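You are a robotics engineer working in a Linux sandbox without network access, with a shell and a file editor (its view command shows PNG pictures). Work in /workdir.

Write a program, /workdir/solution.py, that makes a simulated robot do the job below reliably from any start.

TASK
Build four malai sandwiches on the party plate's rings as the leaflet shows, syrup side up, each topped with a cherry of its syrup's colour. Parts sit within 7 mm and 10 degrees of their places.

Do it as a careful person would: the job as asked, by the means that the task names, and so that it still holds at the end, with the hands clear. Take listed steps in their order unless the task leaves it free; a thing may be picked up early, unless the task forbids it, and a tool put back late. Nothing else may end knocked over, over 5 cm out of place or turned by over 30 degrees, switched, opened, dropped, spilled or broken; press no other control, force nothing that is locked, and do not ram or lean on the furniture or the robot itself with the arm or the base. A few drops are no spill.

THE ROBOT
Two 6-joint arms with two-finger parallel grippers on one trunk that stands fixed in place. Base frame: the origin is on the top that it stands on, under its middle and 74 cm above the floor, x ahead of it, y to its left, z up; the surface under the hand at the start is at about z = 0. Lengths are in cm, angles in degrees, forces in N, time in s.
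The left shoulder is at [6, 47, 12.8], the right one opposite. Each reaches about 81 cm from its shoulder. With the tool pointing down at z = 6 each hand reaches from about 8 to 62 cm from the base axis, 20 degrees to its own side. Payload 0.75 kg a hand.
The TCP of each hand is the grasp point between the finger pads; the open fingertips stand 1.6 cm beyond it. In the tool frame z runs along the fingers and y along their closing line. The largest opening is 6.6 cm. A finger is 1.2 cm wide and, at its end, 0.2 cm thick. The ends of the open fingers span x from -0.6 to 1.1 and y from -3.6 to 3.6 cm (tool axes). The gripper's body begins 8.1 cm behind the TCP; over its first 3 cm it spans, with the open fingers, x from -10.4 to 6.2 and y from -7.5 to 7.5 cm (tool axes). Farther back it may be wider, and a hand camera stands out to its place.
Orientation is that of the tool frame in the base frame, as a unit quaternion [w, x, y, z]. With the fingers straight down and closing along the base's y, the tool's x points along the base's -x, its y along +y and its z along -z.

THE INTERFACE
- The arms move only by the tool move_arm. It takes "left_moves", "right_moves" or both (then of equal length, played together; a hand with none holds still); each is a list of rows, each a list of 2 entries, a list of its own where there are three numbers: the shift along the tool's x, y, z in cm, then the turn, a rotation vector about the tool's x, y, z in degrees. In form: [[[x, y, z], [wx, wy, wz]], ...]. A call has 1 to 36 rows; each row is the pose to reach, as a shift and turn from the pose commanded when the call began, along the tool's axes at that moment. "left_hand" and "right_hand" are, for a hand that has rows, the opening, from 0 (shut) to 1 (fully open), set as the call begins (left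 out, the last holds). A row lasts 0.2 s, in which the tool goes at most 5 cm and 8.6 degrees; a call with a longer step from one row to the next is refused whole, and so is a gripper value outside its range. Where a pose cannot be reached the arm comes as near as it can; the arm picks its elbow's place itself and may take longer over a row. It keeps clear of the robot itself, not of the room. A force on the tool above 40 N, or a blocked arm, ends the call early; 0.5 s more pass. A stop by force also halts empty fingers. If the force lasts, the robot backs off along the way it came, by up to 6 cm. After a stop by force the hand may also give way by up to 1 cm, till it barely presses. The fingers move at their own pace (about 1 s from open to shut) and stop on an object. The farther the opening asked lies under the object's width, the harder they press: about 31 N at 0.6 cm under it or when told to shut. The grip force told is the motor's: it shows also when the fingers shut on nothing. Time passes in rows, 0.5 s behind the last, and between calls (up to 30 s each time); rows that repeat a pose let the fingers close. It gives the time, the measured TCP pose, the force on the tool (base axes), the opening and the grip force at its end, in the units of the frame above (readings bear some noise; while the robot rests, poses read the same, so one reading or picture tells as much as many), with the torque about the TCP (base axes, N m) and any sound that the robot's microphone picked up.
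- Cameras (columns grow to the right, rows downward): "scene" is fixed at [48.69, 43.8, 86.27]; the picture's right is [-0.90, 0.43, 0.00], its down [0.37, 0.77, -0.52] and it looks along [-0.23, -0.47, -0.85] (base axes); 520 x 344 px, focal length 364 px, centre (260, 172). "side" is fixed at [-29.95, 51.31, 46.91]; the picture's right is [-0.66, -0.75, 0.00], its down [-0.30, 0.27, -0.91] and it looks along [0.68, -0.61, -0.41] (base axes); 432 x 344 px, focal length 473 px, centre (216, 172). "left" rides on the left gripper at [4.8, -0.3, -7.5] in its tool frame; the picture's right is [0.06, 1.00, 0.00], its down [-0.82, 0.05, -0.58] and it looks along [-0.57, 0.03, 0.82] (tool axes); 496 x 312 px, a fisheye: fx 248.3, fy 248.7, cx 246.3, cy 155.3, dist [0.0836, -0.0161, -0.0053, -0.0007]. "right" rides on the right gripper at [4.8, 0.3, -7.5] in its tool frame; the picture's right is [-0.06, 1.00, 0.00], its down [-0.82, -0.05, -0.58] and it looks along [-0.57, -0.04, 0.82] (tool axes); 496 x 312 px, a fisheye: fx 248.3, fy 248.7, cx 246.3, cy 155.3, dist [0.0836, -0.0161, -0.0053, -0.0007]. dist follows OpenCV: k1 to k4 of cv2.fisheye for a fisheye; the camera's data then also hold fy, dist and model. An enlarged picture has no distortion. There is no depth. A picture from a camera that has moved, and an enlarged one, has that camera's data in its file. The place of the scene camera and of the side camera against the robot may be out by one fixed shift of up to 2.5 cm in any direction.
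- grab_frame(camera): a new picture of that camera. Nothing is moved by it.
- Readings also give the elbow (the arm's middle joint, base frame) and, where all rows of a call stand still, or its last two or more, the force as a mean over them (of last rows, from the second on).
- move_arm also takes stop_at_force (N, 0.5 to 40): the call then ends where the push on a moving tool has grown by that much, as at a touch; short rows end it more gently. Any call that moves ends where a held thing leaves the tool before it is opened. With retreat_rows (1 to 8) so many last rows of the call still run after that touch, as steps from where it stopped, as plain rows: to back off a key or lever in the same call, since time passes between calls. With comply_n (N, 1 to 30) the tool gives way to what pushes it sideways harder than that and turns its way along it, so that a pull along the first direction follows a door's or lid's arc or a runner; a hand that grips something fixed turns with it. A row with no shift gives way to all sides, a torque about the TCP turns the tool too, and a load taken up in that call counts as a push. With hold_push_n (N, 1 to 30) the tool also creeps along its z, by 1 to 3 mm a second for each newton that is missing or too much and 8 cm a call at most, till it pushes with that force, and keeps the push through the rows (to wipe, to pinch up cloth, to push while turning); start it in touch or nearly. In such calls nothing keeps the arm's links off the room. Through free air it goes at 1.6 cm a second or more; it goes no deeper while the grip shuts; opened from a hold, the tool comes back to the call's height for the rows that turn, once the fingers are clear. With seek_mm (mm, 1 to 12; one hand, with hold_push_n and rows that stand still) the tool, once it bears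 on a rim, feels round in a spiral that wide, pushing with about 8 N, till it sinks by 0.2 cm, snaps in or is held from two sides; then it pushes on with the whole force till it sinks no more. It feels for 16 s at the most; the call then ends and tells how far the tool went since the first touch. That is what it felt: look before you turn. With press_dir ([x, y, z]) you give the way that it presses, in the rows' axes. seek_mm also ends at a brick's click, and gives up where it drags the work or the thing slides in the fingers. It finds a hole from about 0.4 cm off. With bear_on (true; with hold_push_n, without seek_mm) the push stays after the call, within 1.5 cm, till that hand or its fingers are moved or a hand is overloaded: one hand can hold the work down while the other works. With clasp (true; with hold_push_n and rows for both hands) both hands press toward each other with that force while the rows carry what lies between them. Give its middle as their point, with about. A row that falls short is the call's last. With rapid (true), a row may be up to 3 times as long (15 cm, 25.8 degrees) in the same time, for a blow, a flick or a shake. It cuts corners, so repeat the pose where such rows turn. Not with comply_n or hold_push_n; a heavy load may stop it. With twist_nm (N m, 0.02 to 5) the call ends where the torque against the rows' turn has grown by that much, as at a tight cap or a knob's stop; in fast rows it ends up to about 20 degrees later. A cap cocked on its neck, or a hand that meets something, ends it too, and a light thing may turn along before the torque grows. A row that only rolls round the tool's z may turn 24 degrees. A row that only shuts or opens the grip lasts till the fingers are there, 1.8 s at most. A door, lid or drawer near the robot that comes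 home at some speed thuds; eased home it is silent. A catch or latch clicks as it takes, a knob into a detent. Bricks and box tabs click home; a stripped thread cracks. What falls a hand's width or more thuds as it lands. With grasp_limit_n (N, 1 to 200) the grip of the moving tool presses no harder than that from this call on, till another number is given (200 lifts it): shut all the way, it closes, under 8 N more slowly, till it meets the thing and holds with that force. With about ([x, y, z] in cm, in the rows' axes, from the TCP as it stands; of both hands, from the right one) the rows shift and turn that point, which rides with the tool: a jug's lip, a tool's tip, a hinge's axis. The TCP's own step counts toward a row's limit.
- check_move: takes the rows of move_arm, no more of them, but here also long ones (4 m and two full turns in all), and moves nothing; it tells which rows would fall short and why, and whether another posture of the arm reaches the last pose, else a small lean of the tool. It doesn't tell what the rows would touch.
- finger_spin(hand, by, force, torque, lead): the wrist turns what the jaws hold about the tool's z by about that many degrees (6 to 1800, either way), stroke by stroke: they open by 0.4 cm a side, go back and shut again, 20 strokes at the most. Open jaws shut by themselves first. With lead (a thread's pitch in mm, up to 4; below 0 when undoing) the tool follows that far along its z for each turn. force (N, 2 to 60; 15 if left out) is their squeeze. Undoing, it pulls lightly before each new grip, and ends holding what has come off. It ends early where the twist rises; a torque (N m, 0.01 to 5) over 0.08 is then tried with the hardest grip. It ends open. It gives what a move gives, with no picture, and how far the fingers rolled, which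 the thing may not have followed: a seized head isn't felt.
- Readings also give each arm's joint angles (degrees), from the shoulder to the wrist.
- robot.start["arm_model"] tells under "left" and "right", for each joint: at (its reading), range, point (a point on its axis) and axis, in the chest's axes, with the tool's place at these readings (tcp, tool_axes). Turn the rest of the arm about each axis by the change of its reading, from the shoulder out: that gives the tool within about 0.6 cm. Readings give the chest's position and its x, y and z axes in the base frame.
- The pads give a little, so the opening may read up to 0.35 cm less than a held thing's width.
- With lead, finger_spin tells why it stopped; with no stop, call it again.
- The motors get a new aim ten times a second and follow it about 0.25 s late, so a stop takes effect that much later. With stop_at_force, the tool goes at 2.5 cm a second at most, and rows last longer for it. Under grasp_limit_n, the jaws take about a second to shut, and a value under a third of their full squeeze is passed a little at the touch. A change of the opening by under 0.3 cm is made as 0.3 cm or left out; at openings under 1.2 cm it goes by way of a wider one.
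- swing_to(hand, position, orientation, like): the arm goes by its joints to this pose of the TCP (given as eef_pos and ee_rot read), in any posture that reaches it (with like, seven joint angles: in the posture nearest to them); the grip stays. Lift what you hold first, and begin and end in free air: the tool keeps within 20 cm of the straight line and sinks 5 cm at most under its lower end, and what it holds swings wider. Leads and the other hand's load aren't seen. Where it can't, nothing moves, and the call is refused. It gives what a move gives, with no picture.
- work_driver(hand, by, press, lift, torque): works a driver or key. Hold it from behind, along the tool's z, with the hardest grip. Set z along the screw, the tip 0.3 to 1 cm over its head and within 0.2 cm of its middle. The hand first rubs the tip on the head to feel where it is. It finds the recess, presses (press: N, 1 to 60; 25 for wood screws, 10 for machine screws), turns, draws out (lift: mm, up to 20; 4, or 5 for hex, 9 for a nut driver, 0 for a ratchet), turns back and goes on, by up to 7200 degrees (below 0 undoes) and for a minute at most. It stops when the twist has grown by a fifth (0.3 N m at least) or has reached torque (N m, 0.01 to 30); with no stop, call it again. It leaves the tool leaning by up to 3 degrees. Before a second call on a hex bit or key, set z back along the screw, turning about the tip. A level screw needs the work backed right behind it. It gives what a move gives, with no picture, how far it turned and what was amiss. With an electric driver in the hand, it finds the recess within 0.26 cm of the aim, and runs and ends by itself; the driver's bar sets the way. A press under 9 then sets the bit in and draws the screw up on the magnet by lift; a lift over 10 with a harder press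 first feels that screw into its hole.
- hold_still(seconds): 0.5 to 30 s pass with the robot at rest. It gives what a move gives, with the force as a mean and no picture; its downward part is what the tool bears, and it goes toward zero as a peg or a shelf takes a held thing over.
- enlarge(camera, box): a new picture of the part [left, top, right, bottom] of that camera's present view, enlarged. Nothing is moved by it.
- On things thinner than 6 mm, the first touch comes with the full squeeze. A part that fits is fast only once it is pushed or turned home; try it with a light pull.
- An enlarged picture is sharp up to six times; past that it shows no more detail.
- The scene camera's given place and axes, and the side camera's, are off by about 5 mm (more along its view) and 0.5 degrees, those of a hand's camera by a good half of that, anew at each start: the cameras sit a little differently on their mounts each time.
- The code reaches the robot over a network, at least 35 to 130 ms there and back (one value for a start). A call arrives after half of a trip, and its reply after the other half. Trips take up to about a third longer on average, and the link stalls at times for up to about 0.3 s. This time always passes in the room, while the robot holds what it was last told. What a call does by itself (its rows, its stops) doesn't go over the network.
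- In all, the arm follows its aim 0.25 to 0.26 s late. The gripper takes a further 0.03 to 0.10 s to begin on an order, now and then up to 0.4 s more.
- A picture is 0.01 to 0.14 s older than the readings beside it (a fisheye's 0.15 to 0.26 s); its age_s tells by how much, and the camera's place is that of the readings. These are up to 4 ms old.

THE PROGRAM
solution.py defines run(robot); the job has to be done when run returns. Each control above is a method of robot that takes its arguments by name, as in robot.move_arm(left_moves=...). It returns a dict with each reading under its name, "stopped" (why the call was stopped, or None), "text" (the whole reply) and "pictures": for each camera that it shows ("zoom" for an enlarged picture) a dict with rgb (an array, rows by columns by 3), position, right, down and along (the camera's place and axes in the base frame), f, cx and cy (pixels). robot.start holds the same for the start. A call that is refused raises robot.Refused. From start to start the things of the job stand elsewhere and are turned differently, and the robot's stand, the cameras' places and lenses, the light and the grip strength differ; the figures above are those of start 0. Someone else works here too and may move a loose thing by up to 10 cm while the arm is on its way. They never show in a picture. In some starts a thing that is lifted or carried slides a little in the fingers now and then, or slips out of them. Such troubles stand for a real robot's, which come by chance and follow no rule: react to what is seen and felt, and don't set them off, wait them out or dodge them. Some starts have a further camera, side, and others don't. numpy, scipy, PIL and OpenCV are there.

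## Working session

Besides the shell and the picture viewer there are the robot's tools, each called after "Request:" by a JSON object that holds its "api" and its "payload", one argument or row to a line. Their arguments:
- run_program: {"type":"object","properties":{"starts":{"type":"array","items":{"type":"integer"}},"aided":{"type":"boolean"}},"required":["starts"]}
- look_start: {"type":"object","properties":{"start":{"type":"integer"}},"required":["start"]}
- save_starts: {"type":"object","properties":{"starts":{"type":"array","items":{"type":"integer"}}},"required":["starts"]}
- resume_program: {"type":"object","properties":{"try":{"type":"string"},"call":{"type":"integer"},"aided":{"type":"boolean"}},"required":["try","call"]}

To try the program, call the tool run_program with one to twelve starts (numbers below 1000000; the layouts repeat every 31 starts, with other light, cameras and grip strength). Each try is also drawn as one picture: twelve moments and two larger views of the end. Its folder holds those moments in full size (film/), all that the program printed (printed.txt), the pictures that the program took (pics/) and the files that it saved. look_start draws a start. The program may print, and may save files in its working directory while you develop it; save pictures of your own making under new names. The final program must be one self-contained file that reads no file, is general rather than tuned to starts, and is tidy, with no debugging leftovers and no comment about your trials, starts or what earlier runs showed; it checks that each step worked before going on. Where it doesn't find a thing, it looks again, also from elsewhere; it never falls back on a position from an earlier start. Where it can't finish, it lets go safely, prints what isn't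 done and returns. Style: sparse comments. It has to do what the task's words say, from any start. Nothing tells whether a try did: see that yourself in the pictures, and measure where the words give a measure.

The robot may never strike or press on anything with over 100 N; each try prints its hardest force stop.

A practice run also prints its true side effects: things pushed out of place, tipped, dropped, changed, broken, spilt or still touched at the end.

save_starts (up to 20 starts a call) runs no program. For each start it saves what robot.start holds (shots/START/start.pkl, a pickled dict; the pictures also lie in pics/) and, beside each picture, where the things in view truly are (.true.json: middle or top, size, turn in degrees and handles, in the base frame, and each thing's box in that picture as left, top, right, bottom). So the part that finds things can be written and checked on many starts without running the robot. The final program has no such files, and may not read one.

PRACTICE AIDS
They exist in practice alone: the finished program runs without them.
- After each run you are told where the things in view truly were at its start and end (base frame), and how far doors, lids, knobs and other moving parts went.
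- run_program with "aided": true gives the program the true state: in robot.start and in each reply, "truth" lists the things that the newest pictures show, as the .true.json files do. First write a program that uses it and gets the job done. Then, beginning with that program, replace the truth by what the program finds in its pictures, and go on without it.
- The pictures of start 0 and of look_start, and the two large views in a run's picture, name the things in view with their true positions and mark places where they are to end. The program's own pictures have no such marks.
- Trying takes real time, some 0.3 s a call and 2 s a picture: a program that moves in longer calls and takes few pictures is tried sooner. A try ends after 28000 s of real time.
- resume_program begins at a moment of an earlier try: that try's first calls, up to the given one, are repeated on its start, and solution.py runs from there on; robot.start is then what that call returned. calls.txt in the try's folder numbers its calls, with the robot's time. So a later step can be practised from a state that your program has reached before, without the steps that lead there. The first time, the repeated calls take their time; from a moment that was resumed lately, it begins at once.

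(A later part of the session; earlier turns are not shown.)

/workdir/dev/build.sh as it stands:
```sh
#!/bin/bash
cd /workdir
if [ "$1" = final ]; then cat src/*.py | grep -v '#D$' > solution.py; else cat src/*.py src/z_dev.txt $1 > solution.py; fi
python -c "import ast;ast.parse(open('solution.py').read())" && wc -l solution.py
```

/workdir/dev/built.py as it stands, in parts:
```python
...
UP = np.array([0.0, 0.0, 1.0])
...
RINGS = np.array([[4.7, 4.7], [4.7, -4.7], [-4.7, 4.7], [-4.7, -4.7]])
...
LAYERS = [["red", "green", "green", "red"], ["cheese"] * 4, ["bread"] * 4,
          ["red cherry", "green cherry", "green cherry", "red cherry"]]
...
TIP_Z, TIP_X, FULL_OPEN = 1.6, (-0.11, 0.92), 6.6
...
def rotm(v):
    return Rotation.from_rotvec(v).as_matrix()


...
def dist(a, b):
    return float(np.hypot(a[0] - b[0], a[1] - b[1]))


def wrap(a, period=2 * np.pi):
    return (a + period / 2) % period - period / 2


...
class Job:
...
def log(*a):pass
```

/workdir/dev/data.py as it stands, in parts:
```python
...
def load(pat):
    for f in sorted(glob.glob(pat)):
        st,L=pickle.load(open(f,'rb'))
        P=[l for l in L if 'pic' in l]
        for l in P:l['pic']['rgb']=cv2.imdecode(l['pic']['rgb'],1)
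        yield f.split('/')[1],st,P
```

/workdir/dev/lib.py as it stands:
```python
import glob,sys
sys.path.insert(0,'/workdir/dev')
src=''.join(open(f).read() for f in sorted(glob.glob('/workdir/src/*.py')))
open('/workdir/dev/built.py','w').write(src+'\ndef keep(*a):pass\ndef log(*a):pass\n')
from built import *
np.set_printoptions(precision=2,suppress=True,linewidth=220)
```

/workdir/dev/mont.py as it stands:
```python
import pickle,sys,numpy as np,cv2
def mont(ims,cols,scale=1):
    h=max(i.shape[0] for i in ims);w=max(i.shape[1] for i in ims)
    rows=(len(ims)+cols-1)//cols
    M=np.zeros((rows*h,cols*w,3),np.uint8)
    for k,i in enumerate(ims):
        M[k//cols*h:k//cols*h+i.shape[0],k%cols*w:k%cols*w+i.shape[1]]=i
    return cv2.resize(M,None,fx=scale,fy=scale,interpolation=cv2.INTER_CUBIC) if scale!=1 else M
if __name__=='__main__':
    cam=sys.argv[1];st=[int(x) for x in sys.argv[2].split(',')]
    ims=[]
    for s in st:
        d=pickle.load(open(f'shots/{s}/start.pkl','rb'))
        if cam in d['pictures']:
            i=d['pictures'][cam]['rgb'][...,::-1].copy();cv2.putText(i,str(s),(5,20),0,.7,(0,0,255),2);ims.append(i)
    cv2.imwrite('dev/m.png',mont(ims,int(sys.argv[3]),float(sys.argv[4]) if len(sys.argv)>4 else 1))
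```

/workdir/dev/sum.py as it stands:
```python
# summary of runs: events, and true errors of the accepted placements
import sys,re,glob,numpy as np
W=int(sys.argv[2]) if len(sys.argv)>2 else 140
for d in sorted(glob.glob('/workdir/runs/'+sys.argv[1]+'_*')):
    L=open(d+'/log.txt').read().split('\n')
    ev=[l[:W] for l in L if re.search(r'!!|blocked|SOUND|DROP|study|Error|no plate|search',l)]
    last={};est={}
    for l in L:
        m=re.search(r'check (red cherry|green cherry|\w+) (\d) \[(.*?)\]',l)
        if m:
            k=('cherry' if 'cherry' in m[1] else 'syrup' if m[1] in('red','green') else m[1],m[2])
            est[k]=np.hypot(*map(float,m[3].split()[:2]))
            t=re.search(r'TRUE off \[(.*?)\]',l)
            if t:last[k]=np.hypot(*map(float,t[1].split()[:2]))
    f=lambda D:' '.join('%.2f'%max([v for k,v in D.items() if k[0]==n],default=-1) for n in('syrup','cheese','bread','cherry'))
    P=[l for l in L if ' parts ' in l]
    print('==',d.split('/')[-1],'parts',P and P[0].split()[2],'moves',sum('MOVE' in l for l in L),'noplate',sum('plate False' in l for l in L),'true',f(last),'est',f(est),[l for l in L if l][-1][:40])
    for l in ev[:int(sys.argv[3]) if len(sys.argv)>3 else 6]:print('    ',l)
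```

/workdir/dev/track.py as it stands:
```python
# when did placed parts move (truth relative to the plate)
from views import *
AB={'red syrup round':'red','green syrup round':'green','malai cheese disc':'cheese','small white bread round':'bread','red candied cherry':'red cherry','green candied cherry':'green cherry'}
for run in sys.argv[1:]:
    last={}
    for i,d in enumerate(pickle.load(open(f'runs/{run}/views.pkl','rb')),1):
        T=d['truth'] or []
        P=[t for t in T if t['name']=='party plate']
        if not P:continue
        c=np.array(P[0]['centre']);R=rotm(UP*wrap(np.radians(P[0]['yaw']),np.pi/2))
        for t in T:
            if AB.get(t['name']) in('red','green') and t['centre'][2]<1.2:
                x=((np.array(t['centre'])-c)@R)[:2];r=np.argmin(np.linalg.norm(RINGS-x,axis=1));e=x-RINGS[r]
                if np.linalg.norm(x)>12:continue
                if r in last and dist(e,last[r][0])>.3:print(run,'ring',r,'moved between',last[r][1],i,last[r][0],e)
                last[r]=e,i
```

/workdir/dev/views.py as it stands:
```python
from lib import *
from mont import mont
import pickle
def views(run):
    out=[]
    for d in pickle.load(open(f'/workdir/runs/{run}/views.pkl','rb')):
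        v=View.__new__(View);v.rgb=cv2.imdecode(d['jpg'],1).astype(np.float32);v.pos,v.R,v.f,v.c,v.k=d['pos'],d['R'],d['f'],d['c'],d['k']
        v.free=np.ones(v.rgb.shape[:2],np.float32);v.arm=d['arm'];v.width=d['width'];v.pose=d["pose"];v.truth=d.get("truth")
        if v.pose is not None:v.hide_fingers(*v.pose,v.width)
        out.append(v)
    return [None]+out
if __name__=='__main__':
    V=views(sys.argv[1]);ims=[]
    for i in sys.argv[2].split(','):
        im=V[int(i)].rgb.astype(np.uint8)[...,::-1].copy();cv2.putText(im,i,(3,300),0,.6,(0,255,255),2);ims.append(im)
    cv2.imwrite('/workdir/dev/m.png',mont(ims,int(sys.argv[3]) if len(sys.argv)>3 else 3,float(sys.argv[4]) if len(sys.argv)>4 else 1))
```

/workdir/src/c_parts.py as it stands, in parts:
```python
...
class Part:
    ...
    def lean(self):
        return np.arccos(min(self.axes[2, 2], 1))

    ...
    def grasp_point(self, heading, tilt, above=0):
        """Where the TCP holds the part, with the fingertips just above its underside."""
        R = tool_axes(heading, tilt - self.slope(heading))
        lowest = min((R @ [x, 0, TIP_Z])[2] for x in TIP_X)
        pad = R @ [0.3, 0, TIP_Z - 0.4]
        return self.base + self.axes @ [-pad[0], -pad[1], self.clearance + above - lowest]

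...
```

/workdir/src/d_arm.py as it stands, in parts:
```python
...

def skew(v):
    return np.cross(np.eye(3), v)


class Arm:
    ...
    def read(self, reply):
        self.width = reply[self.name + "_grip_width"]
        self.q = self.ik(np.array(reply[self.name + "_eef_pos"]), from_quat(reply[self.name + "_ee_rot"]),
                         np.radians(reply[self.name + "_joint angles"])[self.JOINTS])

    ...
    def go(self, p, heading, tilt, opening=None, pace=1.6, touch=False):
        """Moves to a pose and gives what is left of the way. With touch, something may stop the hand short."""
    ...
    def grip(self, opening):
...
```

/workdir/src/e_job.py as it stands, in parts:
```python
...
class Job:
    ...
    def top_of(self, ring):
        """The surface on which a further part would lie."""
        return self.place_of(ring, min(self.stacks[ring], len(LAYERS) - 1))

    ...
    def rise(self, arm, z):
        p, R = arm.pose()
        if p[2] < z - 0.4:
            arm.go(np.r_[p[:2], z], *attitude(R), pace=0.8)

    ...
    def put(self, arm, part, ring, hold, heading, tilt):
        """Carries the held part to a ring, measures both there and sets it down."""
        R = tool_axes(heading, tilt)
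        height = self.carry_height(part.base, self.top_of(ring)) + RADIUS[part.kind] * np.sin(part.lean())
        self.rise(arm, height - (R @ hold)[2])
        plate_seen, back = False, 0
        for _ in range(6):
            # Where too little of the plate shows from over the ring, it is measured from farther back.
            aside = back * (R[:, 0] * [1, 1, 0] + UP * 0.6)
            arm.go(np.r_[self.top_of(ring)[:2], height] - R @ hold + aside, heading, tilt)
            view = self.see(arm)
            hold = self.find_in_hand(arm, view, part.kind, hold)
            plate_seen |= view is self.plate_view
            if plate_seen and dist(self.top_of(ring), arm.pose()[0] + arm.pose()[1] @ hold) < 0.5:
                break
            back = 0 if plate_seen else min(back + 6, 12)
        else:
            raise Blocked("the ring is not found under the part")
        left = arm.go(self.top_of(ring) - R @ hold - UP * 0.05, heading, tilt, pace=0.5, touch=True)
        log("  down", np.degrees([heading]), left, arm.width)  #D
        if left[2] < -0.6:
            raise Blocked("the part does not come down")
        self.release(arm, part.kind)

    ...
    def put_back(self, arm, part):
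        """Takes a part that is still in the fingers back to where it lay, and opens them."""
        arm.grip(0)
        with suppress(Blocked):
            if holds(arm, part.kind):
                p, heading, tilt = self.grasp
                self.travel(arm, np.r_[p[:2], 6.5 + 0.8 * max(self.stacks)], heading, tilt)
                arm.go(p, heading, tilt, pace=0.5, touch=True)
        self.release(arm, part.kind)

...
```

```bash
cd /workdir; python dev/views.py 017_start7 60,61,62,79,80,81 3 1; python - <<'E'
import pickle,numpy as np
V=pickle.load(open('/workdir/runs/017_start7/views.pkl','rb'))
for i in (60,61,62,75,76,77,79,80,81):
    d=V[i-1];print(i,d['pose'][0].round(2),d['width'])
    for t in d['truth']:
        if np.hypot(*(np.array(t['centre'][:2])-d['pose'][0][:2]))<7.5:print('    ',t['name'],t['centre'],t.get('tilt'),t.get('size'))
E
```

```text
60 [ 25.46 -28.01   4.67] 5.99
     malai cheese disc [26.1, -28.2, 1.4] 14 [5.0, 5.0, 0.9]
61 [ 26.42 -10.94   5.95] 4.86
     party plate [31.7, -7.6, 0.9] 0 [23.6, 23.6, 1.7]
     red syrup round [26.2, -11.2, 1.1] 0 [5.4, 5.4, 1.2]
     malai cheese disc [26.3, -11.4, 4.1] 15 [5.0, 5.0, 0.9]
62 [ 24.31 -17.39   9.49] 6.59
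     red syrup round [25.6, -10.5, 1.1] 0 [5.4, 5.4, 1.2]
     malai cheese disc [25.7, -10.6, 2.1] 0 [5.0, 5.0, 0.9]
75 [ 42.49 -42.88   4.7 ] 6.16
     small white bread round [42.7, -42.8, 1.0] 0 [5.4, 5.4, 1.2]
76 [ 26.24 -11.54   5.84] 4.51
     party plate [31.7, -7.6, 0.9] 0 [23.6, 23.6, 1.7]
     red syrup round [25.6, -10.6, 1.1] 0 [5.4, 5.4, 1.2]
     small white bread round [26.2, -11.8, 4.7] 0 [5.4, 5.4, 1.2]
     malai cheese disc [26.3, -11.4, 2.1] 0 [5.0, 5.0, 0.9]
77 [ 25.95 -13.69  13.39] 6.59
     red syrup round [25.6, -10.6, 1.1] 0 [5.4, 5.4, 1.2]
     small white bread round [26.3, -11.5, 3.1] 0 [5.4, 5.4, 1.2]
     malai cheese disc [26.4, -11.5, 2.1] 0 [5.0, 5.0, 0.9]
79 [ 42.43 -34.32   4.7 ] 6.21
     small white bread round [42.7, -34.2, 1.0] 0 [5.4, 5.4, 1.2]
80 [ 35.41 -13.     5.87] 4.51
     party plate [31.7, -7.6, 0.9] 0 [23.6, 23.6, 1.7]
     malai cheese disc [35.4, -13.0, 2.1] 0 [5.0, 5.0, 0.9]
     green syrup round [35.5, -12.9, 1.1] 0 [5.4, 5.4, 1.2]
     small white bread round [35.4, -13.1, 4.7] 0 [5.4, 5.4, 1.2]
81 [ 31.4  -14.23  13.38] 6.59
     party plate [31.7, -7.6, 0.9] 0 [23.6, 23.6, 1.7]
     red syrup round [25.6, -10.6, 1.1] 0 [5.4, 5.4, 1.2]
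     malai cheese disc [34.8, -12.6, 2.1] 0 [5.0, 5.0, 0.9]
     small white bread round [26.3, -11.5, 3.1] 0 [5.4, 5.4, 1.2]
     green syrup round [34.9, -12.4, 1.1] 0 [5.4, 5.4, 1.2]
     malai cheese disc [26.4, -11.5, 2.1] 0 [5.0, 5.0, 0.9]
     small white bread round [35.4, -12.8, 3.1] 0 [5.4, 5.4, 1.2]
```

View /workdir/dev/m.png

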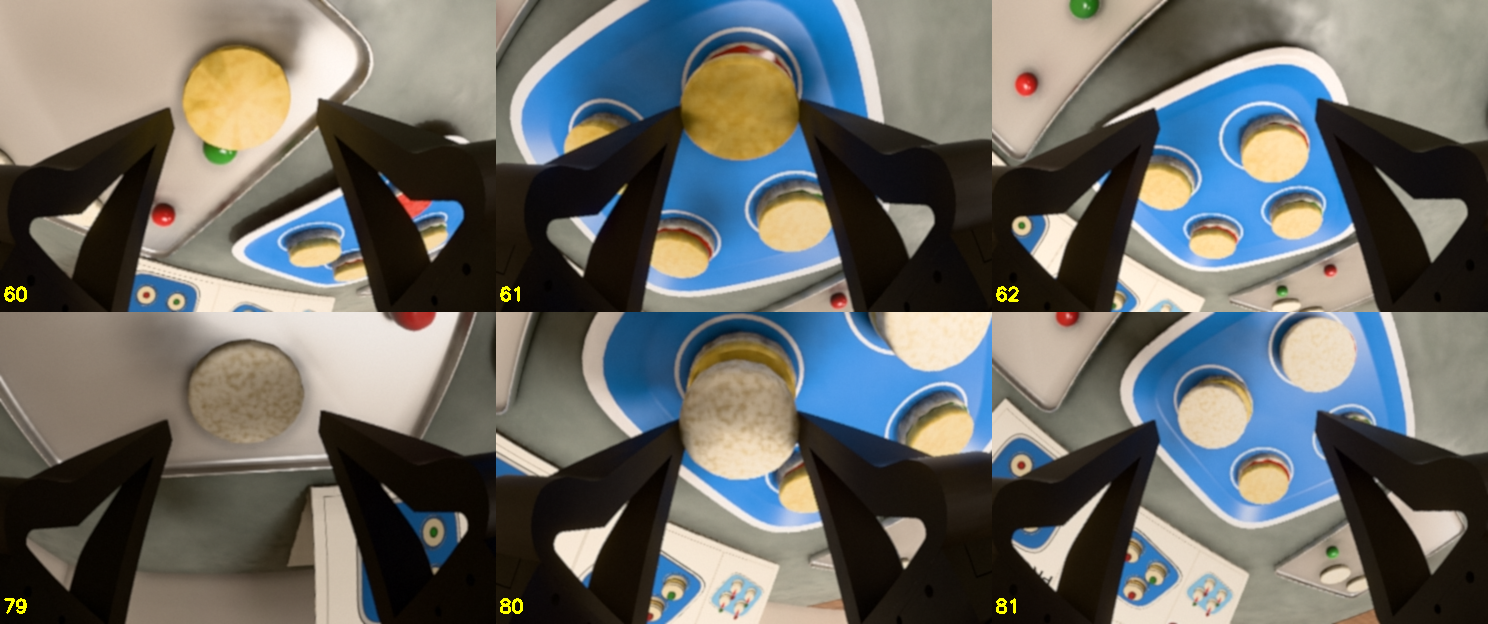

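```bash
cd /workdir; cat > dev/force.txt <<'E'


_pick = Job.pick
def pick(self, arm, part, target):
    global GRIP_FORCE
    GRIP_FORCE = [4, 6, 9, 200][sum(n > self.layer for n in self.stacks)]
    log('LIMIT', part.kind, part.base, GRIP_FORCE)
    return _pick(self, arm, part, target)
Job.pick = pick
E
dev/build.sh dev/force.txt
```

```text
1277 solution.py
```

Request:
{"api": "run_program", "payload": {
  "starts": [8],
  "aided": true
}}

```text
start 8: the program ran to its end; ended at 352 s after 221 calls; force stops 0; side effects: ms syrup3 broken; picture: runs/018_start8/film.png
truly, at the start (base frame, cm): party plate middle [31.3, 0.5, 0.9], turned -94.0 degrees; red syrup round middle [26.9, 36.0, 1.0], turned -90.0 degrees; malai cheese disc middle [11.2, -23.3, 0.5], turned 58.0 degrees; small white bread round middle [43.9, 35.9, 1.0], turned -90.0 degrees; red candied cherry middle [30.3, 20.3, 1.2], turned -90.0 degrees; green syrup round middle [35.4, 35.9, 1.0], turned -90.0 degrees; malai cheese disc middle [33.8, -39.5, 0.9], turned -94.0 degrees; small white bread round middle [43.8, 27.3, 1.0], turned -90.0 degrees; green candied cherry middle [39.3, 20.3, 1.2], turned -90.0 degrees; red syrup round middle [35.3, 27.3, 1.0], turned -90.0 degrees; malai cheese disc middle [34.3, -30.9, 0.9], turned -94.0 degrees; small white bread round middle [42.2, -40.1, 1.0], turned -94.0 degrees; red candied cherry middle [38.7, -24.2, 1.2], turned -94.0 degrees; green syrup round middle [26.8, 27.4, 1.0], turned -90.0 degrees; malai cheese disc middle [25.8, -35.6, 0.9], turned 101.0 degrees; small white bread round middle [42.8, -31.5, 1.0], turned -94.0 degrees
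truly, at the end (base frame, cm): party plate middle [31.3, 0.5, 0.9], turned -94.0 degrees; red syrup round middle [26.2, -3.8, 1.1], turned -131.0 degrees; malai cheese disc middle [11.2, -23.3, 0.5], turned 58.0 degrees; small white bread round middle [43.9, 35.9, 1.0], turned -90.0 degrees; red candied cherry middle [30.3, 20.3, 1.2], turned -90.0 degrees; green syrup round middle [35.6, -4.3, 1.1], turned -125.0 degrees; malai cheese disc middle [33.8, -39.5, 0.9], turned -94.0 degrees; small white bread round middle [43.8, 27.3, 1.0], turned -90.0 degrees; green candied cherry middle [39.3, 20.3, 1.2], turned -90.0 degrees; red syrup round middle [36.3, 5.0, 1.1], turned -121.0 degrees; malai cheese disc middle [34.3, -30.9, 0.9], turned -94.0 degrees; small white bread round middle [42.2, -40.1, 1.0], turned -94.0 degrees; red candied cherry middle [38.7, -24.2, 1.2], turned -94.0 degrees; green syrup round middle [26.5, 27.6, 1.0], turned -101.0 degrees; malai cheese disc middle [25.8, -35.6, 0.9], turned 101.0 degrees; small white bread round middle [42.8, -31.5, 1.0], turned -94.0 degrees
Stopped: a part is not found or can't be taken
Not done: the far left sandwich lacks cheese, bread, red cherry
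Not done: the far right sandwich lacks cheese, bread, green cherry
Not done: the near left sandwich lacks green, cheese, bread, green cherry
Not done: the near right sandwich lacks cheese, bread, red cherry
views 91 moves 4 blocked 0 grip 28.1 [91] END [1, 1, 0, 1] t 351.9
```

```bash
cd /workdir; grep -E "LIMIT|FORCE| grip " runs/018_start8/log.txt | cut -c1-150; head -c 1500 runs/018_start8/calls.txt
```

```text
[20] LIMIT green [35.92 36.01  0.4 ] 4
[22]    FORCE left 7.1 4.77 0.0
[22]   grip [-0.02 -0.01  0.09] 4.79 3.6
[24] LIMIT red [27.82 36.05  0.4 ] 6
[26]   grip [0.01 0.08 0.17] 4.83 3.6
[28] LIMIT red [35.46 27.49  0.4 ] 9
[30]    FORCE left 5.6 4.65 0.0
[30]   grip [ 0.02 -0.02  0.11] 4.65 5.3
[30]    FORCE left 5.8 4.65 None
[32] LIMIT green [27.6  27.31  0.4 ] 200
[34]    FORCE left 27.2 3.38 0.0
[34]    FORCE left 28.1 2.96 0.0
[34]    FORCE left 26.3 2.91 0.0
[34]   grip [0.05 0.02 0.04] 2.91 26.3
1 0.1 s grab_frame
2 1.1 s swing_to
3 5.3 s move_arm
4 5.5 s grab_frame
5 6.4 s swing_to
6 9.6 s move_arm
7 11.9 s move_arm
8 12.0 s grab_frame
9 14.4 s move_arm
10 14.5 s grab_frame
11 20.7 s move_arm
12 20.9 s grab_frame
13 23.0 s move_arm
14 23.1 s grab_frame
15 29.1 s move_arm
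16 29.2 s grab_frame
17 31.6 s move_arm
18 31.7 s grab_frame
19 35.1 s move_arm
20 35.2 s grab_frame
21 38.4 s move_arm
22 38.5 s grab_frame
23 41.4 s move_arm
24 41.5 s grab_frame
25 46.8 s move_arm
26 49.0 s move_arm
27 49.2 s grab_frame
28 51.6 s move_arm
29 51.7 s grab_frame
30 58.0 s move_arm
31 58.1 s grab_frame
32 60.2 s move_arm
33 60.4 s grab_frame
34 66.3 s move_arm
35 66.5 s grab_frame
36 68.8 s move_arm
37 68.9 s grab_frame
38 72.0 s move_arm
39 72.2 s grab_frame
40 75.3 s move_arm
41 75.4 s grab_frame
42 78.3 s move_arm
43 78.5 s grab_frame
44 83.4 s move_arm
45 83.5 s grab_frame
46 85.5 s move_arm
47 85.6 s grab_frame
48 87.3 s move_arm
49 89.7 s move_arm
50 91.2 s move_arm
51 92.9 s move_arm
52 98.9 s move_arm
53 99.1 s grab_frame
54 101.3 s move_arm
55 102.6 s move_arm
56 104.2 s move_arm
57 105.6 s move_arm
58 107.7 s move_arm
59 107.8 s grab_frame
60 108.0 s check_move
61 113.5 s move_arm
62 113.6 s grab_frame
63 113.8 s check_move
64 115.7 s move_arm
65 115.8 s grab_frame
66 117.7 s move_arm
67 119.8 s move_arm
68 120.8 s move_arm
69 122.5 s move_arm
70 128.3 s move_arm
71 128.5 s grab_frame
72 130.7 s move_arm
73 132.0 s move_arm
74 133.6 s move_arm
75 135.1 s move_arm
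76 136.9 s
```

```bash
cd /workdir; python - <<'E'
p='src/e_job.py';s=open(p).read()
s=s.replace("""        plate_seen, back = False, 0
""","""        plate_seen, back, taken = False, 0, hold
""")
s=s.replace("""        left = arm.go(self.top_of(ring) - R @ hold - UP * 0.05, heading, tilt, pace=0.5, touch=True)
""","""        # Fingertips that touch the layer below drag it as they open, and a part that has slid may hang askew.
        gap = max(0.35 + (R @ hold)[2] - tip_level(R), 0.4 * (part.lean() > 0 or hold[2] - taken[2] > 0.35))
        left = arm.go(self.top_of(ring) - R @ hold + UP * gap, heading, tilt, pace=0.5, touch=True)
""")
s=s.replace('''log("  down", np.degrees([heading]), left, arm.width)''','''log("  down", np.degrees([heading]), left, arm.width, "gap %.2f" % gap)''')
s=s.replace('''opens them."""
        arm.grip(0)
        with suppress(Blocked):
            if holds''','''opens them."""
        with suppress(Blocked):
            self.rise(arm, 4.5 + max(self.stacks))
            arm.grip(0)
            if holds''')
open(p,'w').write(s)
p='src/c_parts.py';s=open(p).read()
s=s.replace("""        lowest = min((R @ [x, 0, TIP_Z])[2] for x in TIP_X)
""","").replace("self.clearance + above - lowest]","self.clearance + above - tip_level(R)]")
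open(p,'w').write(s)
p='src/d_arm.py';s=open(p).read()
s=s.replace('''def skew(v):''','''def tip_level(R):
    """The height of the fingertips' lowest corner against the TCP."""
    return min((R @ [x, 0, TIP_Z])[2] for x in TIP_X)


def skew(v):''')
open(p,'w').write(s)
E
dev/build.sh
cat > dev/end.py <<'E'
# true end errors of all layers, from the newest truth of each part in the saved views
from views import *
import glob
AB={'red syrup round':'red','green syrup round':'green','malai cheese disc':'cheese','small white bread round':'bread','red candied cherry':'red cherry','green candied cherry':'green cherry'}
for d in sorted(glob.glob('/workdir/runs/'+sys.argv[1]+'_*')):
    V=pickle.load(open(d+'/views.pkl','rb'));E=np.full((4,4),np.nan);tilt=np.zeros((4,4));P0=None
    for v in V:
        T=v['truth'] or []
        P=[t for t in T if t['name']=='party plate']
        if not P:continue
        c=np.array(P[0]['centre']);R=rotm(UP*wrap(np.radians(P[0]['yaw']),np.pi/2))
        if P0 is None:P0=c
        for t in T:
            k=AB.get(t['name'])
            if not k:continue
            x=((np.array(t['centre'])-c)@R)[:2];r=np.argmin(np.linalg.norm(RINGS-x,axis=1));l=[k in L for L in LAYERS].index(True)
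            if dist(x,RINGS[r])<3 and abs(t['centre'][2]-[1.1,2.1,3.1,4.5][l])<.45 and k==LAYERS[l][r]:E[l,r]=dist(x,RINGS[r]);tilt[l,r]=t['tilt']
    print(d.split('/')[-1],'max err by layer',np.nanmax(E,1).round(2),'missing',int(np.isnan(E).sum()),'tilt',tilt.max(1),'plate moved %.1f'%dist(c,P0),'BAD'*bool(np.nanmax(E)>.62 or np.isnan(E).any() or ((tilt>8)&(tilt<172)).any()))
E
python dev/end.py 017; python dev/end.py 015
```

```text
1275 solution.py
017_start10 max err by layer [0.17 0.17 0.22 0.14] missing 1 tilt [0. 0. 0. 0.] plate moved 0.0 BAD
017_start12 max err by layer [0.26 0.12 0.06 0.16] missing 1 tilt [0. 0. 0. 0.] plate moved 0.0 BAD
017_start21 max err by layer [0.22 0.14 0.28 0.14] missing 1 tilt [0. 0. 0. 0.] plate moved 0.0 BAD
017_start23 max err by layer [0.35 0.16 0.17 0.22] missing 1 tilt [0. 0. 0. 0.] plate moved 0.4 BAD
017_start6 max err by layer [0.26 0.2  0.25 0.2 ] missing 1 tilt [0. 0. 0. 0.] plate moved 0.1 BAD
017_start7 max err by layer [1.04 0.84 0.27 0.18] missing 1 tilt [0. 0. 0. 0.] plate moved 0.0 BAD
017_start8 max err by layer [0.2  0.1  0.22 0.14] missing 1 tilt [0. 0. 0. 0.] plate moved 0.0 BAD
017_start9 max err by layer [0.37 0.1  0.2  0.11] missing 1 tilt [0. 0. 0. 0.] plate moved 0.0 BAD
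015_start0 max err by layer [0.41 0.08 0.14 0.18] missing 1 tilt [0. 0. 0. 0.] plate moved 0.2 BAD
015_start1 max err by layer [0.31 0.17 0.17 0.09] missing 1 tilt [0. 0. 0. 0.] plate moved 0.0 BAD
015_start13 max err by layer [0.14  nan  nan  nan] missing 13 tilt [0. 0. 0. 0.] plate moved 0.0 BAD
015_start16 max err by layer [0.21 0.21 0.08 0.08] missing 1 tilt [0. 0. 0. 0.] plate moved 0.1 BAD
015_start25 max err by layer [0.3  0.45 0.3  0.16] missing 1 tilt [0. 0. 0. 0.] plate moved 0.2 BAD
015_start28 max err by layer [0.34 0.17 0.25 0.16] missing 1 tilt [0. 0. 0. 0.] plate moved 0.3 BAD/workdir/dev/end.py:18: RuntimeWarning: All-NaN slice encountered
  print(d.split('/')[-1],'max err by layer',np.nanmax(E,1).round(2),'missing',int(np.isnan(E).sum()),'tilt',tilt.max(1),'plate moved %.1f'%dist(c,P0),'BAD'*bool(np.nanmax(E)>.62 or np.isnan(E).any() or ((tilt>8)&(tilt<172)).any()))
```

Request:
{"api": "run_program", "payload": {
  "starts": [11,14,15,17,18,19,20,22],
  "aided": true
}}

```text
start 11: the program ran to its end; ended at 543 s after 349 calls; force stops 0; side effects: none; picture: runs/019_start11/film.png
truly, at the start (base frame, cm): party plate middle [29.6, -5.3, 0.9], turned -90.0 degrees; red syrup round middle [26.4, 27.6, 1.0], turned -91.0 degrees; malai cheese disc middle [9.0, -29.2, 0.5], turned -177.0 degrees; small white bread round middle [43.4, 27.5, 1.0], turned -91.0 degrees; red candied cherry middle [29.8, 12.0, 1.2], turned -91.0 degrees; green syrup round middle [34.9, 27.5, 1.0], turned -91.0 degrees; malai cheese disc middle [34.2, -42.8, 0.9], turned -90.0 degrees; small white bread round middle [43.3, 18.9, 1.0], turned -91.0 degrees; green candied cherry middle [38.8, 11.9, 1.2], turned -91.0 degrees; red syrup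 round middle [34.8, 18.9, 1.0], turned -91.0 degrees; malai cheese disc middle [34.2, -34.2, 0.9], turned -90.0 degrees; small white bread round middle [42.7, -42.8, 1.0], turned -90.0 degrees; red candied cherry middle [38.2, -27.2, 1.2], turned -90.0 degrees; green syrup round middle [26.3, 19.0, 1.0], turned -91.0 degrees; malai cheese disc middle [16.7, -27.6, 0.5], turned -75.0 degrees; small white bread round middle [42.7, -34.2, 1.0], turned -90.0 degrees
truly, at the end (base frame, cm): party plate middle [29.6, -5.3, 0.9], turned -90.0 degrees; red syrup round middle [34.3, -0.7, 1.1], turned -107.0 degrees; malai cheese disc middle [25.0, -0.7, 2.1], turned 161.0 degrees; small white bread round middle [25.0, -0.7, 3.1], turned -96.0 degrees; red candied cherry middle [34.5, -0.8, 4.5], turned -100.0 degrees; green syrup round middle [34.2, -9.9, 1.1], turned -91.0 degrees; malai cheese disc middle [34.3, -0.7, 2.1], turned -50.0 degrees; small white bread round middle [34.2, -0.8, 3.1], turned -88.0 degrees; green candied cherry middle [25.0, -0.6, 4.5], turned -116.0 degrees; red syrup round middle [25.1, -9.9, 1.1], turned -118.0 degrees; malai cheese disc middle [34.4, -10.1, 2.1], turned -68.0 degrees; small white bread round middle [24.9, -10.0, 3.1], turned -29.0 degrees; red candied cherry middle [25.0, -10.1, 4.5], turned -58.0 degrees; green syrup round middle [24.9, -0.6, 1.1], turned -105.0 degrees; malai cheese disc middle [25.0, -10.0, 2.1], turned -28.0 degrees; small white bread round middle [34.4, -9.9, 3.1], turned -93.0 degrees
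views 100 moves 16 blocked 0 grip 11.8 [100] END [4, 4, 4, 4] t 542.9

start 14: the program ran to its end; ended at 643 s after 392 calls; force stops 0; side effects: none; picture: runs/019_start14/film.png
truly, at the start (base frame, cm): party plate middle [30.2, -9.4, 0.9], turned -85.0 degrees; red syrup round middle [25.0, 26.9, 1.0], turned -85.0 degrees; malai cheese disc middle [13.8, -31.8, 0.5], turned 155.0 degrees; small white bread round middle [42.0, 28.2, 1.0], turned -85.0 degrees; red candied cherry middle [29.7, 11.6, 1.2], turned -85.0 degrees; green syrup round middle [33.5, 27.5, 1.0], turned -85.0 degrees; malai cheese disc middle [33.5, -44.1, 0.9], turned -94.0 degrees; small white bread round middle [42.6, 19.6, 1.0], turned -85.0 degrees; green candied cherry middle [38.7, 12.3, 1.2], turned -85.0 degrees; red syrup round middle [34.2, 19.0, 1.0], turned -85.0 degrees; malai cheese disc middle [34.2, -35.5, 0.9], turned -94.0 degrees; small white bread round middle [42.0, -44.7, 1.0], turned -94.0 degrees; red candied cherry middle [38.7, -28.8, 1.2], turned -94.0 degrees; green syrup round middle [25.7, 18.3, 1.0], turned -85.0 degrees; malai cheese disc middle [23.7, -43.0, 0.9], turned 149.0 degrees; small white bread round middle [42.6, -36.2, 1.0], turned -94.0 degrees
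truly, at the end (base frame, cm): party plate middle [30.3, -9.3, 0.9], turned -85.0 degrees; red syrup round middle [34.6, -4.1, 1.1], turned -95.0 degrees; malai cheese disc middle [25.2, -5.0, 2.1], turned 167.0 degrees; small white bread round middle [25.1, -5.2, 3.1], turned -104.0 degrees; red candied cherry middle [34.5, -4.1, 4.5], turned -125.0 degrees; green syrup round middle [35.3, -13.6, 1.1], turned -44.0 degrees; malai cheese disc middle [34.5, -4.3, 2.1], turned -45.0 degrees; small white bread round middle [34.7, -4.0, 3.1], turned -85.0 degrees; green candied cherry middle [25.1, -4.9, 4.5], turned -124.0 degrees; red syrup round middle [26.0, -14.2, 1.1], turned -79.0 degrees; malai cheese disc middle [35.3, -13.7, 2.1], turned -73.0 degrees; small white bread round middle [26.1, -14.2, 3.1], turned -35.0 degrees; red candied cherry middle [26.0, -14.3, 4.5], turned -70.0 degrees; green syrup round middle [25.2, -5.0, 1.1], turned -103.0 degrees; malai cheese disc middle [25.9, -14.3, 2.1], turned -161.0 degrees; small white bread round middle [35.5, -13.5, 3.1], turned -42.0 degrees
views 110 moves 18 blocked 1 grip 12.3 [110] END [4, 4, 4, 4] t 642.8

start 15: the program ran to its end; ended at 573 s after 382 calls; force stops 0; side effects: none; picture: runs/019_start15/film.png
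truly, at the start (base frame, cm): party plate middle [30.0, -5.3, 0.9], turned -89.0 degrees; red syrup round middle [26.3, 30.2, 1.0], turned -91.0 degrees; malai cheese disc middle [24.8, -41.7, 0.9], turned -94.0 degrees; small white bread round middle [43.3, 29.8, 1.0], turned -91.0 degrees; red candied cherry middle [29.4, 14.6, 1.2], turned -91.0 degrees; green syrup round middle [34.8, 30.0, 1.0], turned -91.0 degrees; malai cheese disc middle [33.3, -42.2, 0.9], turned -94.0 degrees; small white bread round middle [43.1, 21.2, 1.0], turned -91.0 degrees; green candied cherry middle [38.4, 14.3, 1.2], turned -91.0 degrees; red syrup round middle [34.6, 21.4, 1.0], turned -91.0 degrees; malai cheese disc middle [33.9, -33.6, 0.9], turned -94.0 degrees; small white bread round middle [41.8, -42.8, 1.0], turned -94.0 degrees; red candied cherry middle [38.3, -26.9, 1.2], turned -94.0 degrees; green syrup round middle [26.1, 21.6, 1.0], turned -91.0 degrees; malai cheese disc middle [24.5, -34.4, 0.9], turned -180.0 degrees; small white bread round middle [42.4, -34.2, 1.0], turned -94.0 degrees
truly, at the end (base frame, cm): party plate middle [30.0, -5.3, 0.9], turned -89.0 degrees; red syrup round middle [34.6, -0.4, 1.1], turned -112.0 degrees; malai cheese disc middle [25.3, -10.2, 2.1], turned -53.0 degrees; small white bread round middle [25.2, -0.7, 3.1], turned -102.0 degrees; red candied cherry middle [34.5, -0.5, 4.5], turned -103.0 degrees; green syrup round middle [34.6, -9.8, 1.1], turned -90.0 degrees; malai cheese disc middle [34.6, -0.5, 2.1], turned -45.0 degrees; small white bread round middle [34.5, -0.5, 3.1], turned -95.0 degrees; green candied cherry middle [25.1, -0.6, 4.5], turned -125.0 degrees; red syrup round middle [25.4, -9.9, 1.1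], turned -127.0 degrees; malai cheese disc middle [34.7, -9.9, 2.1], turned -68.0 degrees; small white bread round middle [25.4, -10.1, 3.1], turned -38.0 degrees; red candied cherry middle [25.3, -10.0, 4.5], turned -63.0 degrees; green syrup round middle [25.2, -0.6, 1.1], turned -108.0 degrees; malai cheese disc middle [25.1, -0.8, 2.1], turned -145.0 degrees; small white bread round middle [34.7, -9.7, 3.1], turned -47.0 degrees
views 109 moves 18 blocked 0 grip 12.4 [109] END [4, 4, 4, 4] t 573.3

start 17: the program ran to its end; ended at 565 s after 362 calls; force stops 0; side effects: none; picture: runs/019_start17/film.png
truly, at the start (base frame, cm): party plate middle [24.0, -1.7, 0.9], turned -10.0 degrees; red syrup round middle [25.7, 33.8, 1.0], turned -90.0 degrees; malai cheese disc middle [25.7, -37.8, 0.9], turned -90.0 degrees; small white bread round middle [42.7, 33.8, 1.0], turned -90.0 degrees; red candied cherry middle [29.2, 18.2, 1.2], turned -90.0 degrees; green syrup round middle [34.2, 33.8, 1.0], turned -90.0 degrees; malai cheese disc middle [34.2, -37.8, 0.9], turned -90.0 degrees; small white bread round middle [42.7, 25.2, 1.0], turned -90.0 degrees; green candied cherry middle [38.2, 18.2, 1.2], turned -90.0 degrees; red syrup round middle [34.2, 25.2, 1.0], turned -90.0 degrees; malai cheese disc middle [34.2, -29.2, 0.9], turned -90.0 degrees; small white bread round middle [42.7, -37.8, 1.0], turned -90.0 degrees; red candied cherry middle [38.2, -22.2, 1.2], turned -90.0 degrees; green syrup round middle [25.7, 25.2, 1.0], turned -90.0 degrees; malai cheese disc middle [7.8, -24.7, 0.5], turned -165.0 degrees; small white bread round middle [42.7, -29.2, 1.0], turned -90.0 degrees
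truly, at the end (base frame, cm): party plate middle [24.0, -1.7, 0.9], turned -10.0 degrees; red syrup round middle [18.7, -5.3, 1.1], turned -132.0 degrees; malai cheese disc middle [20.2, 3.6, 2.1], turned -40.0 degrees; small white bread round middle [20.4, 3.6, 3.1], turned -163.0 degrees; red candied cherry middle [29.4, 2.1, 4.5], turned -96.0 degrees; green syrup round middle [27.7, -6.9, 1.1], turned -127.0 degrees; malai cheese disc middle [27.7, -7.2, 2.1], turned -55.0 degrees; small white bread round middle [29.6, 2.1, 3.1], turned -92.0 degrees; green candied cherry middle [20.2, 3.9, 4.5], turned -119.0 degrees; red syrup round middle [29.5, 2.3, 1.1], turned -116.0 degrees; malai cheese disc middle [29.4, 2.0, 2.1], turned -59.0 degrees; small white bread round middle [18.6, -5.4, 3.1], turned -75.0 degrees; red candied cherry middle [18.5, -5.6, 4.5], turned -61.0 degrees; green syrup round middle [20.2, 3.9, 1.1], turned -109.0 degrees; malai cheese disc middle [18.7, -5.6, 2.1], turned -177.0 degrees; small white bread round middle [27.9, -7.1, 3.1], turned -89.0 degrees
views 105 moves 17 blocked 0 grip 13.0 [105] END [4, 4, 4, 4] t 565.3

start 18: the program ran to its end; ended at 630 s after 398 calls; force stops 0; side effects: none; picture: runs/019_start18/film.png
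truly, at the start (base frame, cm): party plate middle [31.9, -8.9, 0.9], turned -93.0 degrees; red syrup round middle [26.5, 29.6, 1.0], turned -91.0 degrees; malai cheese disc middle [25.7, -42.8, 0.9], turned -90.0 degrees; small white bread round middle [43.5, 29.3, 1.0], turned -91.0 degrees; red candied cherry middle [29.7, 13.9, 1.2], turned -91.0 degrees; green syrup round middle [35.0, 29.5, 1.0], turned -91.0 degrees; malai cheese disc middle [34.2, -42.8, 0.9], turned -90.0 degrees; small white bread round middle [43.3, 20.7, 1.0], turned -91.0 degrees; green candied cherry middle [38.7, 13.8, 1.2], turned -91.0 degrees; red syrup round middle [34.8, 20.9, 1.0], turned -91.0 degrees; malai cheese disc middle [34.2, -34.2, 0.9], turned -90.0 degrees; small white bread round middle [42.7, -42.8, 1.0], turned -90.0 degrees; red candied cherry middle [38.2, -27.2, 1.2], turned -90.0 degrees; green syrup round middle [26.3, 21.0, 1.0], turned -91.0 degrees; malai cheese disc middle [14.8, -31.0, 0.5], turned -51.0 degrees; small white bread round middle [42.7, -34.2, 1.0], turned -90.0 degrees
truly, at the end (base frame, cm): party plate middle [31.9, -9.0, 0.9], turned -93.0 degrees; red syrup round middle [37.1, -4.2, 1.1], turned -117.0 degrees; malai cheese disc middle [27.0, -13.5, 2.1], turned -44.0 degrees; small white bread round middle [27.5, -4.2, 3.1], turned -99.0 degrees; red candied cherry middle [37.0, -4.2, 4.5], turned -92.0 degrees; green syrup round middle [36.2, -14.0, 1.1], turned -52.0 degrees; malai cheese disc middle [36.3, -14.0, 2.1], turned -52.0 degrees; small white bread round middle [37.2, -4.2, 3.1], turned -92.0 degrees; green candied cherry middle [27.3, -4.0, 4.5], turned -117.0 degrees; red syrup round middle [26.9, -13.4, 1.1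], turned -95.0 degrees; malai cheese disc middle [37.2, -4.3, 2.1], turned -68.0 degrees; small white bread round middle [27.1, -13.5, 3.1], turned -33.0 degrees; red candied cherry middle [27.0, -13.5, 4.5], turned -62.0 degrees; green syrup round middle [27.2, -3.9, 1.1], turned -106.0 degrees; malai cheese disc middle [27.4, -4.1, 2.1], turned -46.0 degrees; small white bread round middle [36.4, -13.8, 3.1], turned -42.0 degrees
views 115 moves 18 blocked 1 grip 11.6 [115] END [4, 4, 4, 4] t 630.1

start 19: the program ran to its end; ended at 600 s after 370 calls; force stops 0; side effects: none; picture: runs/019_start19/film.png
truly, at the start (base frame, cm): party plate middle [36.1, -6.5, 0.9], turned -84.0 degrees; red syrup round middle [25.4, 29.7, 1.0], turned -86.0 degrees; malai cheese disc middle [11.9, -28.8, 0.5], turned -55.0 degrees; small white bread round middle [42.3, 31.0, 1.0], turned -86.0 degrees; red candied cherry middle [30.0, 14.4, 1.2], turned -86.0 degrees; green syrup round middle [33.8, 30.3, 1.0], turned -86.0 degrees; malai cheese disc middle [34.2, -42.8, 0.9], turned -90.0 degrees; small white bread round middle [43.0, 22.4, 1.0], turned -86.0 degrees; green candied cherry middle [39.0, 15.1, 1.2], turned -86.0 degrees; red syrup round middle [34.5, 21.7, 1.0], turned -86.0 degrees; malai cheese disc middle [34.2, -34.2, 0.9], turned -90.0 degrees; small white bread round middle [42.7, -42.8, 1.0], turned -90.0 degrees; red candied cherry middle [38.2, -27.2, 1.2], turned -90.0 degrees; green syrup round middle [26.0, 21.1, 1.0], turned -86.0 degrees; malai cheese disc middle [25.7, -34.2, 0.9], turned -90.0 degrees; small white bread round middle [42.7, -34.2, 1.0], turned -90.0 degrees
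truly, at the end (base frame, cm): party plate middle [36.1, -6.5, 0.9], turned -84.0 degrees; red syrup round middle [40.2, -1.2, 1.1], turned -93.0 degrees; malai cheese disc middle [30.9, -2.4, 2.1], turned -45.0 degrees; small white bread round middle [31.0, -2.3, 3.1], turned -125.0 degrees; red candied cherry middle [40.3, -1.3, 4.5], turned -82.0 degrees; green syrup round middle [41.1, -10.8, 1.1], turned -55.0 degrees; malai cheese disc middle [41.2, -10.6, 2.1], turned -53.0 degrees; small white bread round middle [40.3, -1.3, 3.1], turned -108.0 degrees; green candied cherry middle [30.9, -2.4, 4.5], turned -105.0 degrees; red syrup round middle [32.1, -11.3, 1.1], turned -76.0 degrees; malai cheese disc middle [40.1, -1.3, 2.1], turned -61.0 degrees; small white bread round middle [32.0, -11.5, 3.1], turned -48.0 degrees; red candied cherry middle [31.9, -11.7, 4.5], turned -66.0 degrees; green syrup round middle [30.8, -2.2, 1.1], turned -97.0 degrees; malai cheese disc middle [31.8, -11.6, 2.1], turned -70.0 degrees; small white bread round middle [41.3, -10.5, 3.1], turned -57.0 degrees
views 104 moves 17 blocked 0 grip 10.7 [104] END [4, 4, 4, 4] t 599.8

start 20: the program ran to its end; ended at 651 s after 397 calls; force stops 0; side effects: none; picture: runs/019_start20/film.png
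truly, at the start (base frame, cm): party plate middle [31.1, -1.2, 0.9], turned -77.0 degrees; red syrup round middle [25.4, 35.2, 1.0], turned -89.0 degrees; malai cheese disc middle [26.0, -31.9, 0.9], turned -81.0 degrees; small white bread round middle [42.4, 35.6, 1.0], turned -89.0 degrees; red candied cherry middle [29.2, 19.7, 1.2], turned -89.0 degrees; green syrup round middle [33.9, 35.4, 1.0], turned -89.0 degrees; malai cheese disc middle [35.2, -36.8, 0.9], turned -90.0 degrees; small white bread round middle [42.6, 27.0, 1.0], turned -89.0 degrees; green candied cherry middle [38.2, 19.9, 1.2], turned -89.0 degrees; red syrup round middle [34.1, 26.8, 1.0], turned -89.0 degrees; malai cheese disc middle [35.2, -28.2, 0.9], turned -90.0 degrees; small white bread round middle [43.7, -36.8, 1.0], turned -90.0 degrees; red candied cherry middle [39.1, -21.2, 1.2], turned -90.0 degrees; green syrup round middle [25.6, 26.6, 1.0], turned -89.0 degrees; malai cheese disc middle [15.6, -27.2, 0.5], turned 102.0 degrees; small white bread round middle [43.7, -28.2, 1.0], turned -90.0 degrees
truly, at the end (base frame, cm): party plate middle [31.1, -1.2, 0.9], turned -77.0 degrees; red syrup round middle [27.5, -6.7, 1.1], turned -125.0 degrees; malai cheese disc middle [27.6, -7.0, 2.1], turned -56.0 degrees; small white bread round middle [25.6, 2.3, 3.1], turned -147.0 degrees; red candied cherry middle [34.8, 4.5, 4.5], turned -96.0 degrees; green syrup round middle [36.5, -4.7, 1.1], turned -116.0 degrees; malai cheese disc middle [36.7, -4.9, 2.1], turned -54.0 degrees; small white bread round middle [34.8, 4.3, 3.1], turned -101.0 degrees; green candied cherry middle [25.5, 2.4, 4.5], turned -115.0 degrees; red syrup round middle [34.6, 4.5, 1.1], turned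 -113.0 degrees; malai cheese disc middle [34.7, 4.4, 2.1], turned -62.0 degrees; small white bread round middle [27.7, -6.6, 3.1], turned -22.0 degrees; red candied cherry middle [27.6, -6.7, 4.5], turned -66.0 degrees; green syrup round middle [25.5, 2.6, 1.1], turned -108.0 degrees; malai cheese disc middle [25.6, 2.4, 2.1], turned 96.0 degrees; small white bread round middle [36.8, -4.6, 3.1], turned -65.0 degrees
views 122 moves 17 blocked 0 grip 8.6 [122] END [4, 4, 4, 4] t 651.2

start 22: the program ran to its end; ended at 561 s after 361 calls; force stops 0; side effects: none; picture: runs/019_start22/film.png
truly, at the start (base frame, cm): party plate middle [30.7, -7.0, 0.9], turned -90.0 degrees; red syrup round middle [25.7, 26.4, 1.0], turned -87.0 degrees; malai cheese disc middle [24.8, -40.5, 0.9], turned -96.0 degrees; small white bread round middle [42.7, 27.4, 1.0], turned -87.0 degrees; red candied cherry middle [30.2, 11.0, 1.2], turned -87.0 degrees; green syrup round middle [34.2, 26.9, 1.0], turned -87.0 degrees; malai cheese disc middle [33.2, -41.4, 0.9], turned -96.0 degrees; small white bread round middle [43.2, 18.8, 1.0], turned -87.0 degrees; green candied cherry middle [39.1, 11.5, 1.2], turned -87.0 degrees; red syrup round middle [34.7, 18.3, 1.0], turned -87.0 degrees; malai cheese disc middle [34.1, -32.9, 0.9], turned -96.0 degrees; small white bread round middle [41.7, -42.3, 1.0], turned -96.0 degrees; red candied cherry middle [38.8, -26.3, 1.2], turned -96.0 degrees; green syrup round middle [26.3, 17.8, 1.0], turned -87.0 degrees; malai cheese disc middle [24.2, -32.7, 0.9], turned -94.0 degrees; small white bread round middle [42.6, -33.7, 1.0], turned -96.0 degrees
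truly, at the end (base frame, cm): party plate middle [30.7, -7.0, 0.9], turned -90.0 degrees; red syrup round middle [35.3, -2.3, 1.1], turned -94.0 degrees; malai cheese disc middle [25.9, -11.7, 2.1], turned -54.0 degrees; small white bread round middle [26.1, -2.2, 3.1], turned -111.0 degrees; red candied cherry middle [35.4, -2.2, 4.5], turned -95.0 degrees; green syrup round middle [35.2, -11.5, 1.1], turned -149.0 degrees; malai cheese disc middle [35.3, -11.7, 2.1], turned -49.0 degrees; small white bread round middle [35.5, -2.4, 3.1], turned -93.0 degrees; green candied cherry middle [26.1, -2.2, 4.5], turned -112.0 degrees; red syrup round middle [25.9, -11.5, 1.1], turned -93.0 degrees; malai cheese disc middle [35.5, -2.4, 2.1], turned -67.0 degrees; small white bread round middle [26.1, -11.5, 3.1], turned -40.0 degrees; red candied cherry middle [25.9, -11.8, 4.5], turned -69.0 degrees; green syrup round middle [26.0, -2.0, 1.1], turned -100.0 degrees; malai cheese disc middle [25.9, -2.3, 2.1], turned -57.0 degrees; small white bread round middle [35.4, -11.7, 3.1], turned -55.0 degrees
views 106 moves 17 blocked 0 grip 5.8 [106] END [4, 4, 4, 4] t 560.8
```

```bash
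cd /workdir; sed -i 's/np.isnan(E).any()/np.isnan(E).sum()>1/' dev/end.py; python dev/end.py 019; python dev/sum.py 019 170 8; python dev/track.py $(ls runs | grep ^019_)
```

```text
019_start11 max err by layer [0.22 0.14 0.22 0.28] missing 1 tilt [0. 0. 0. 0.] plate moved 0.0 
019_start14 max err by layer [0.19 0.16 0.24 0.17] missing 1 tilt [0. 0. 0. 0.] plate moved 0.1 
019_start15 max err by layer [0.22 0.17 0.23 0.14] missing 1 tilt [0. 0. 0. 0.] plate moved 0.0 
019_start17 max err by layer [0.27 0.17 0.26 0.16] missing 1 tilt [0. 0. 0. 0.] plate moved 0.0 
019_start18 max err by layer [0.44 0.44 0.5  0.39] missing 1 tilt [0. 0. 0. 0.] plate moved 0.1 
019_start19 max err by layer [0.41 0.19 0.19 0.09] missing 1 tilt [0. 0. 0. 0.] plate moved 0.0 
019_start20 max err by layer [0.28 0.18 0.27 0.19] missing 1 tilt [0. 0. 0. 0.] plate moved 0.0 
019_start22 max err by layer [0.3  0.14 0.22 0.14] missing 1 tilt [0. 0. 0. 0.] plate moved 0.0 
== 019_start11 parts 16 moves 16 noplate 0 true 0.14 0.14 0.22 0.28 est 0.15 0.16 0.17 0.21 [100] END [4, 4, 4, 4]
== 019_start14 parts 16 moves 18 noplate 0 true 0.19 0.16 0.25 0.17 est 0.16 0.30 0.21 0.16 [110] END [4, 4, 4, 4]
     [38]    !! clock: 215.9
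     [38] blocked pped in row 5 (left hand): the held thing left the tool; the commanded pose is now the measured one 
     [43]   study 3 green [26.02 18.56  0.34] n [ 0.01 -0.01  1.  ] [np.float64(0.96)] Tabs [ 0.23  0.25 -0.06]
== 019_start15 parts 16 moves 18 noplate 0 true 0.22 0.25 0.23 0.14 est 0.19 0.26 0.15 0.27 [109] END [4, 4, 4, 4]
== 019_start17 parts 16 moves 17 noplate 0 true 0.26 0.17 0.25 0.16 est 0.29 0.28 0.27 0.25 [105] END [4, 4, 4, 4]
     [57]   study 3 cheese [ 33.73 -32.67   0.21] n [0. 0. 1.] [np.float64(0.97), 0] Tabs [ 0.23  0.03 -0.24]
== 019_start18 parts 16 moves 18 noplate 0 true 0.30 0.08 0.15 0.38 est 0.21 0.19 0.15 0.43 [115] END [4, 4, 4, 4]
     [78]    !! clock: 442.0
     [78] blocked ped in row 5 (right hand): the held thing left the tool; the commanded pose is now the measured one 
     [83]   study 3 bread [ 42.15 -34.33   0.49] n [0.03 0.03 1.  ] [np.float64(0.61), np.float64(0.85)] Tabs [-0.53 -0.11  0.09]
== 019_start19 parts 16 moves 17 noplate 0 true 0.41 0.18 0.19 0.09 est 0.31 0.16 0.16 0.09 [104] END [4, 4, 4, 4]
== 019_start20 parts 15 moves 17 noplate 0 true 0.28 0.18 0.27 0.19 est 0.11 0.27 0.25 0.27 [122] END [4, 4, 4, 4]
     [63]   study 3 bread [ 43.38 -37.09   0.4 ] n [0.01 0.01 1.  ] [np.float64(0.52), np.float64(0.91)] Tabs [-0.31 -0.28  0.  ]
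     [82] search
     [93]   study 3 bread [ 34.64 -31.61   0.3 ] n [-0.01  0.05  1.  ] [np.float64(0.59), np.float64(0.82)] Tabs [-0.26 -0.28 -0.11]
== 019_start22 parts 16 moves 17 noplate 0 true 0.30 0.14 0.22 0.14 est 0.24 0.20 0.18 0.18 [106] END [4, 4, 4, 4]
     [59]   study 3 cheese [ 36.42 -40.24   0.26] n [-0.02  0.01  1.  ] [np.float64(1.0), np.float64(0.45)] Tabs [ 0.41 -0.04 -0.19]
019_start18 ring 0 moved between 93 94 [-0.04  0.05] [0.24 0.37]
```

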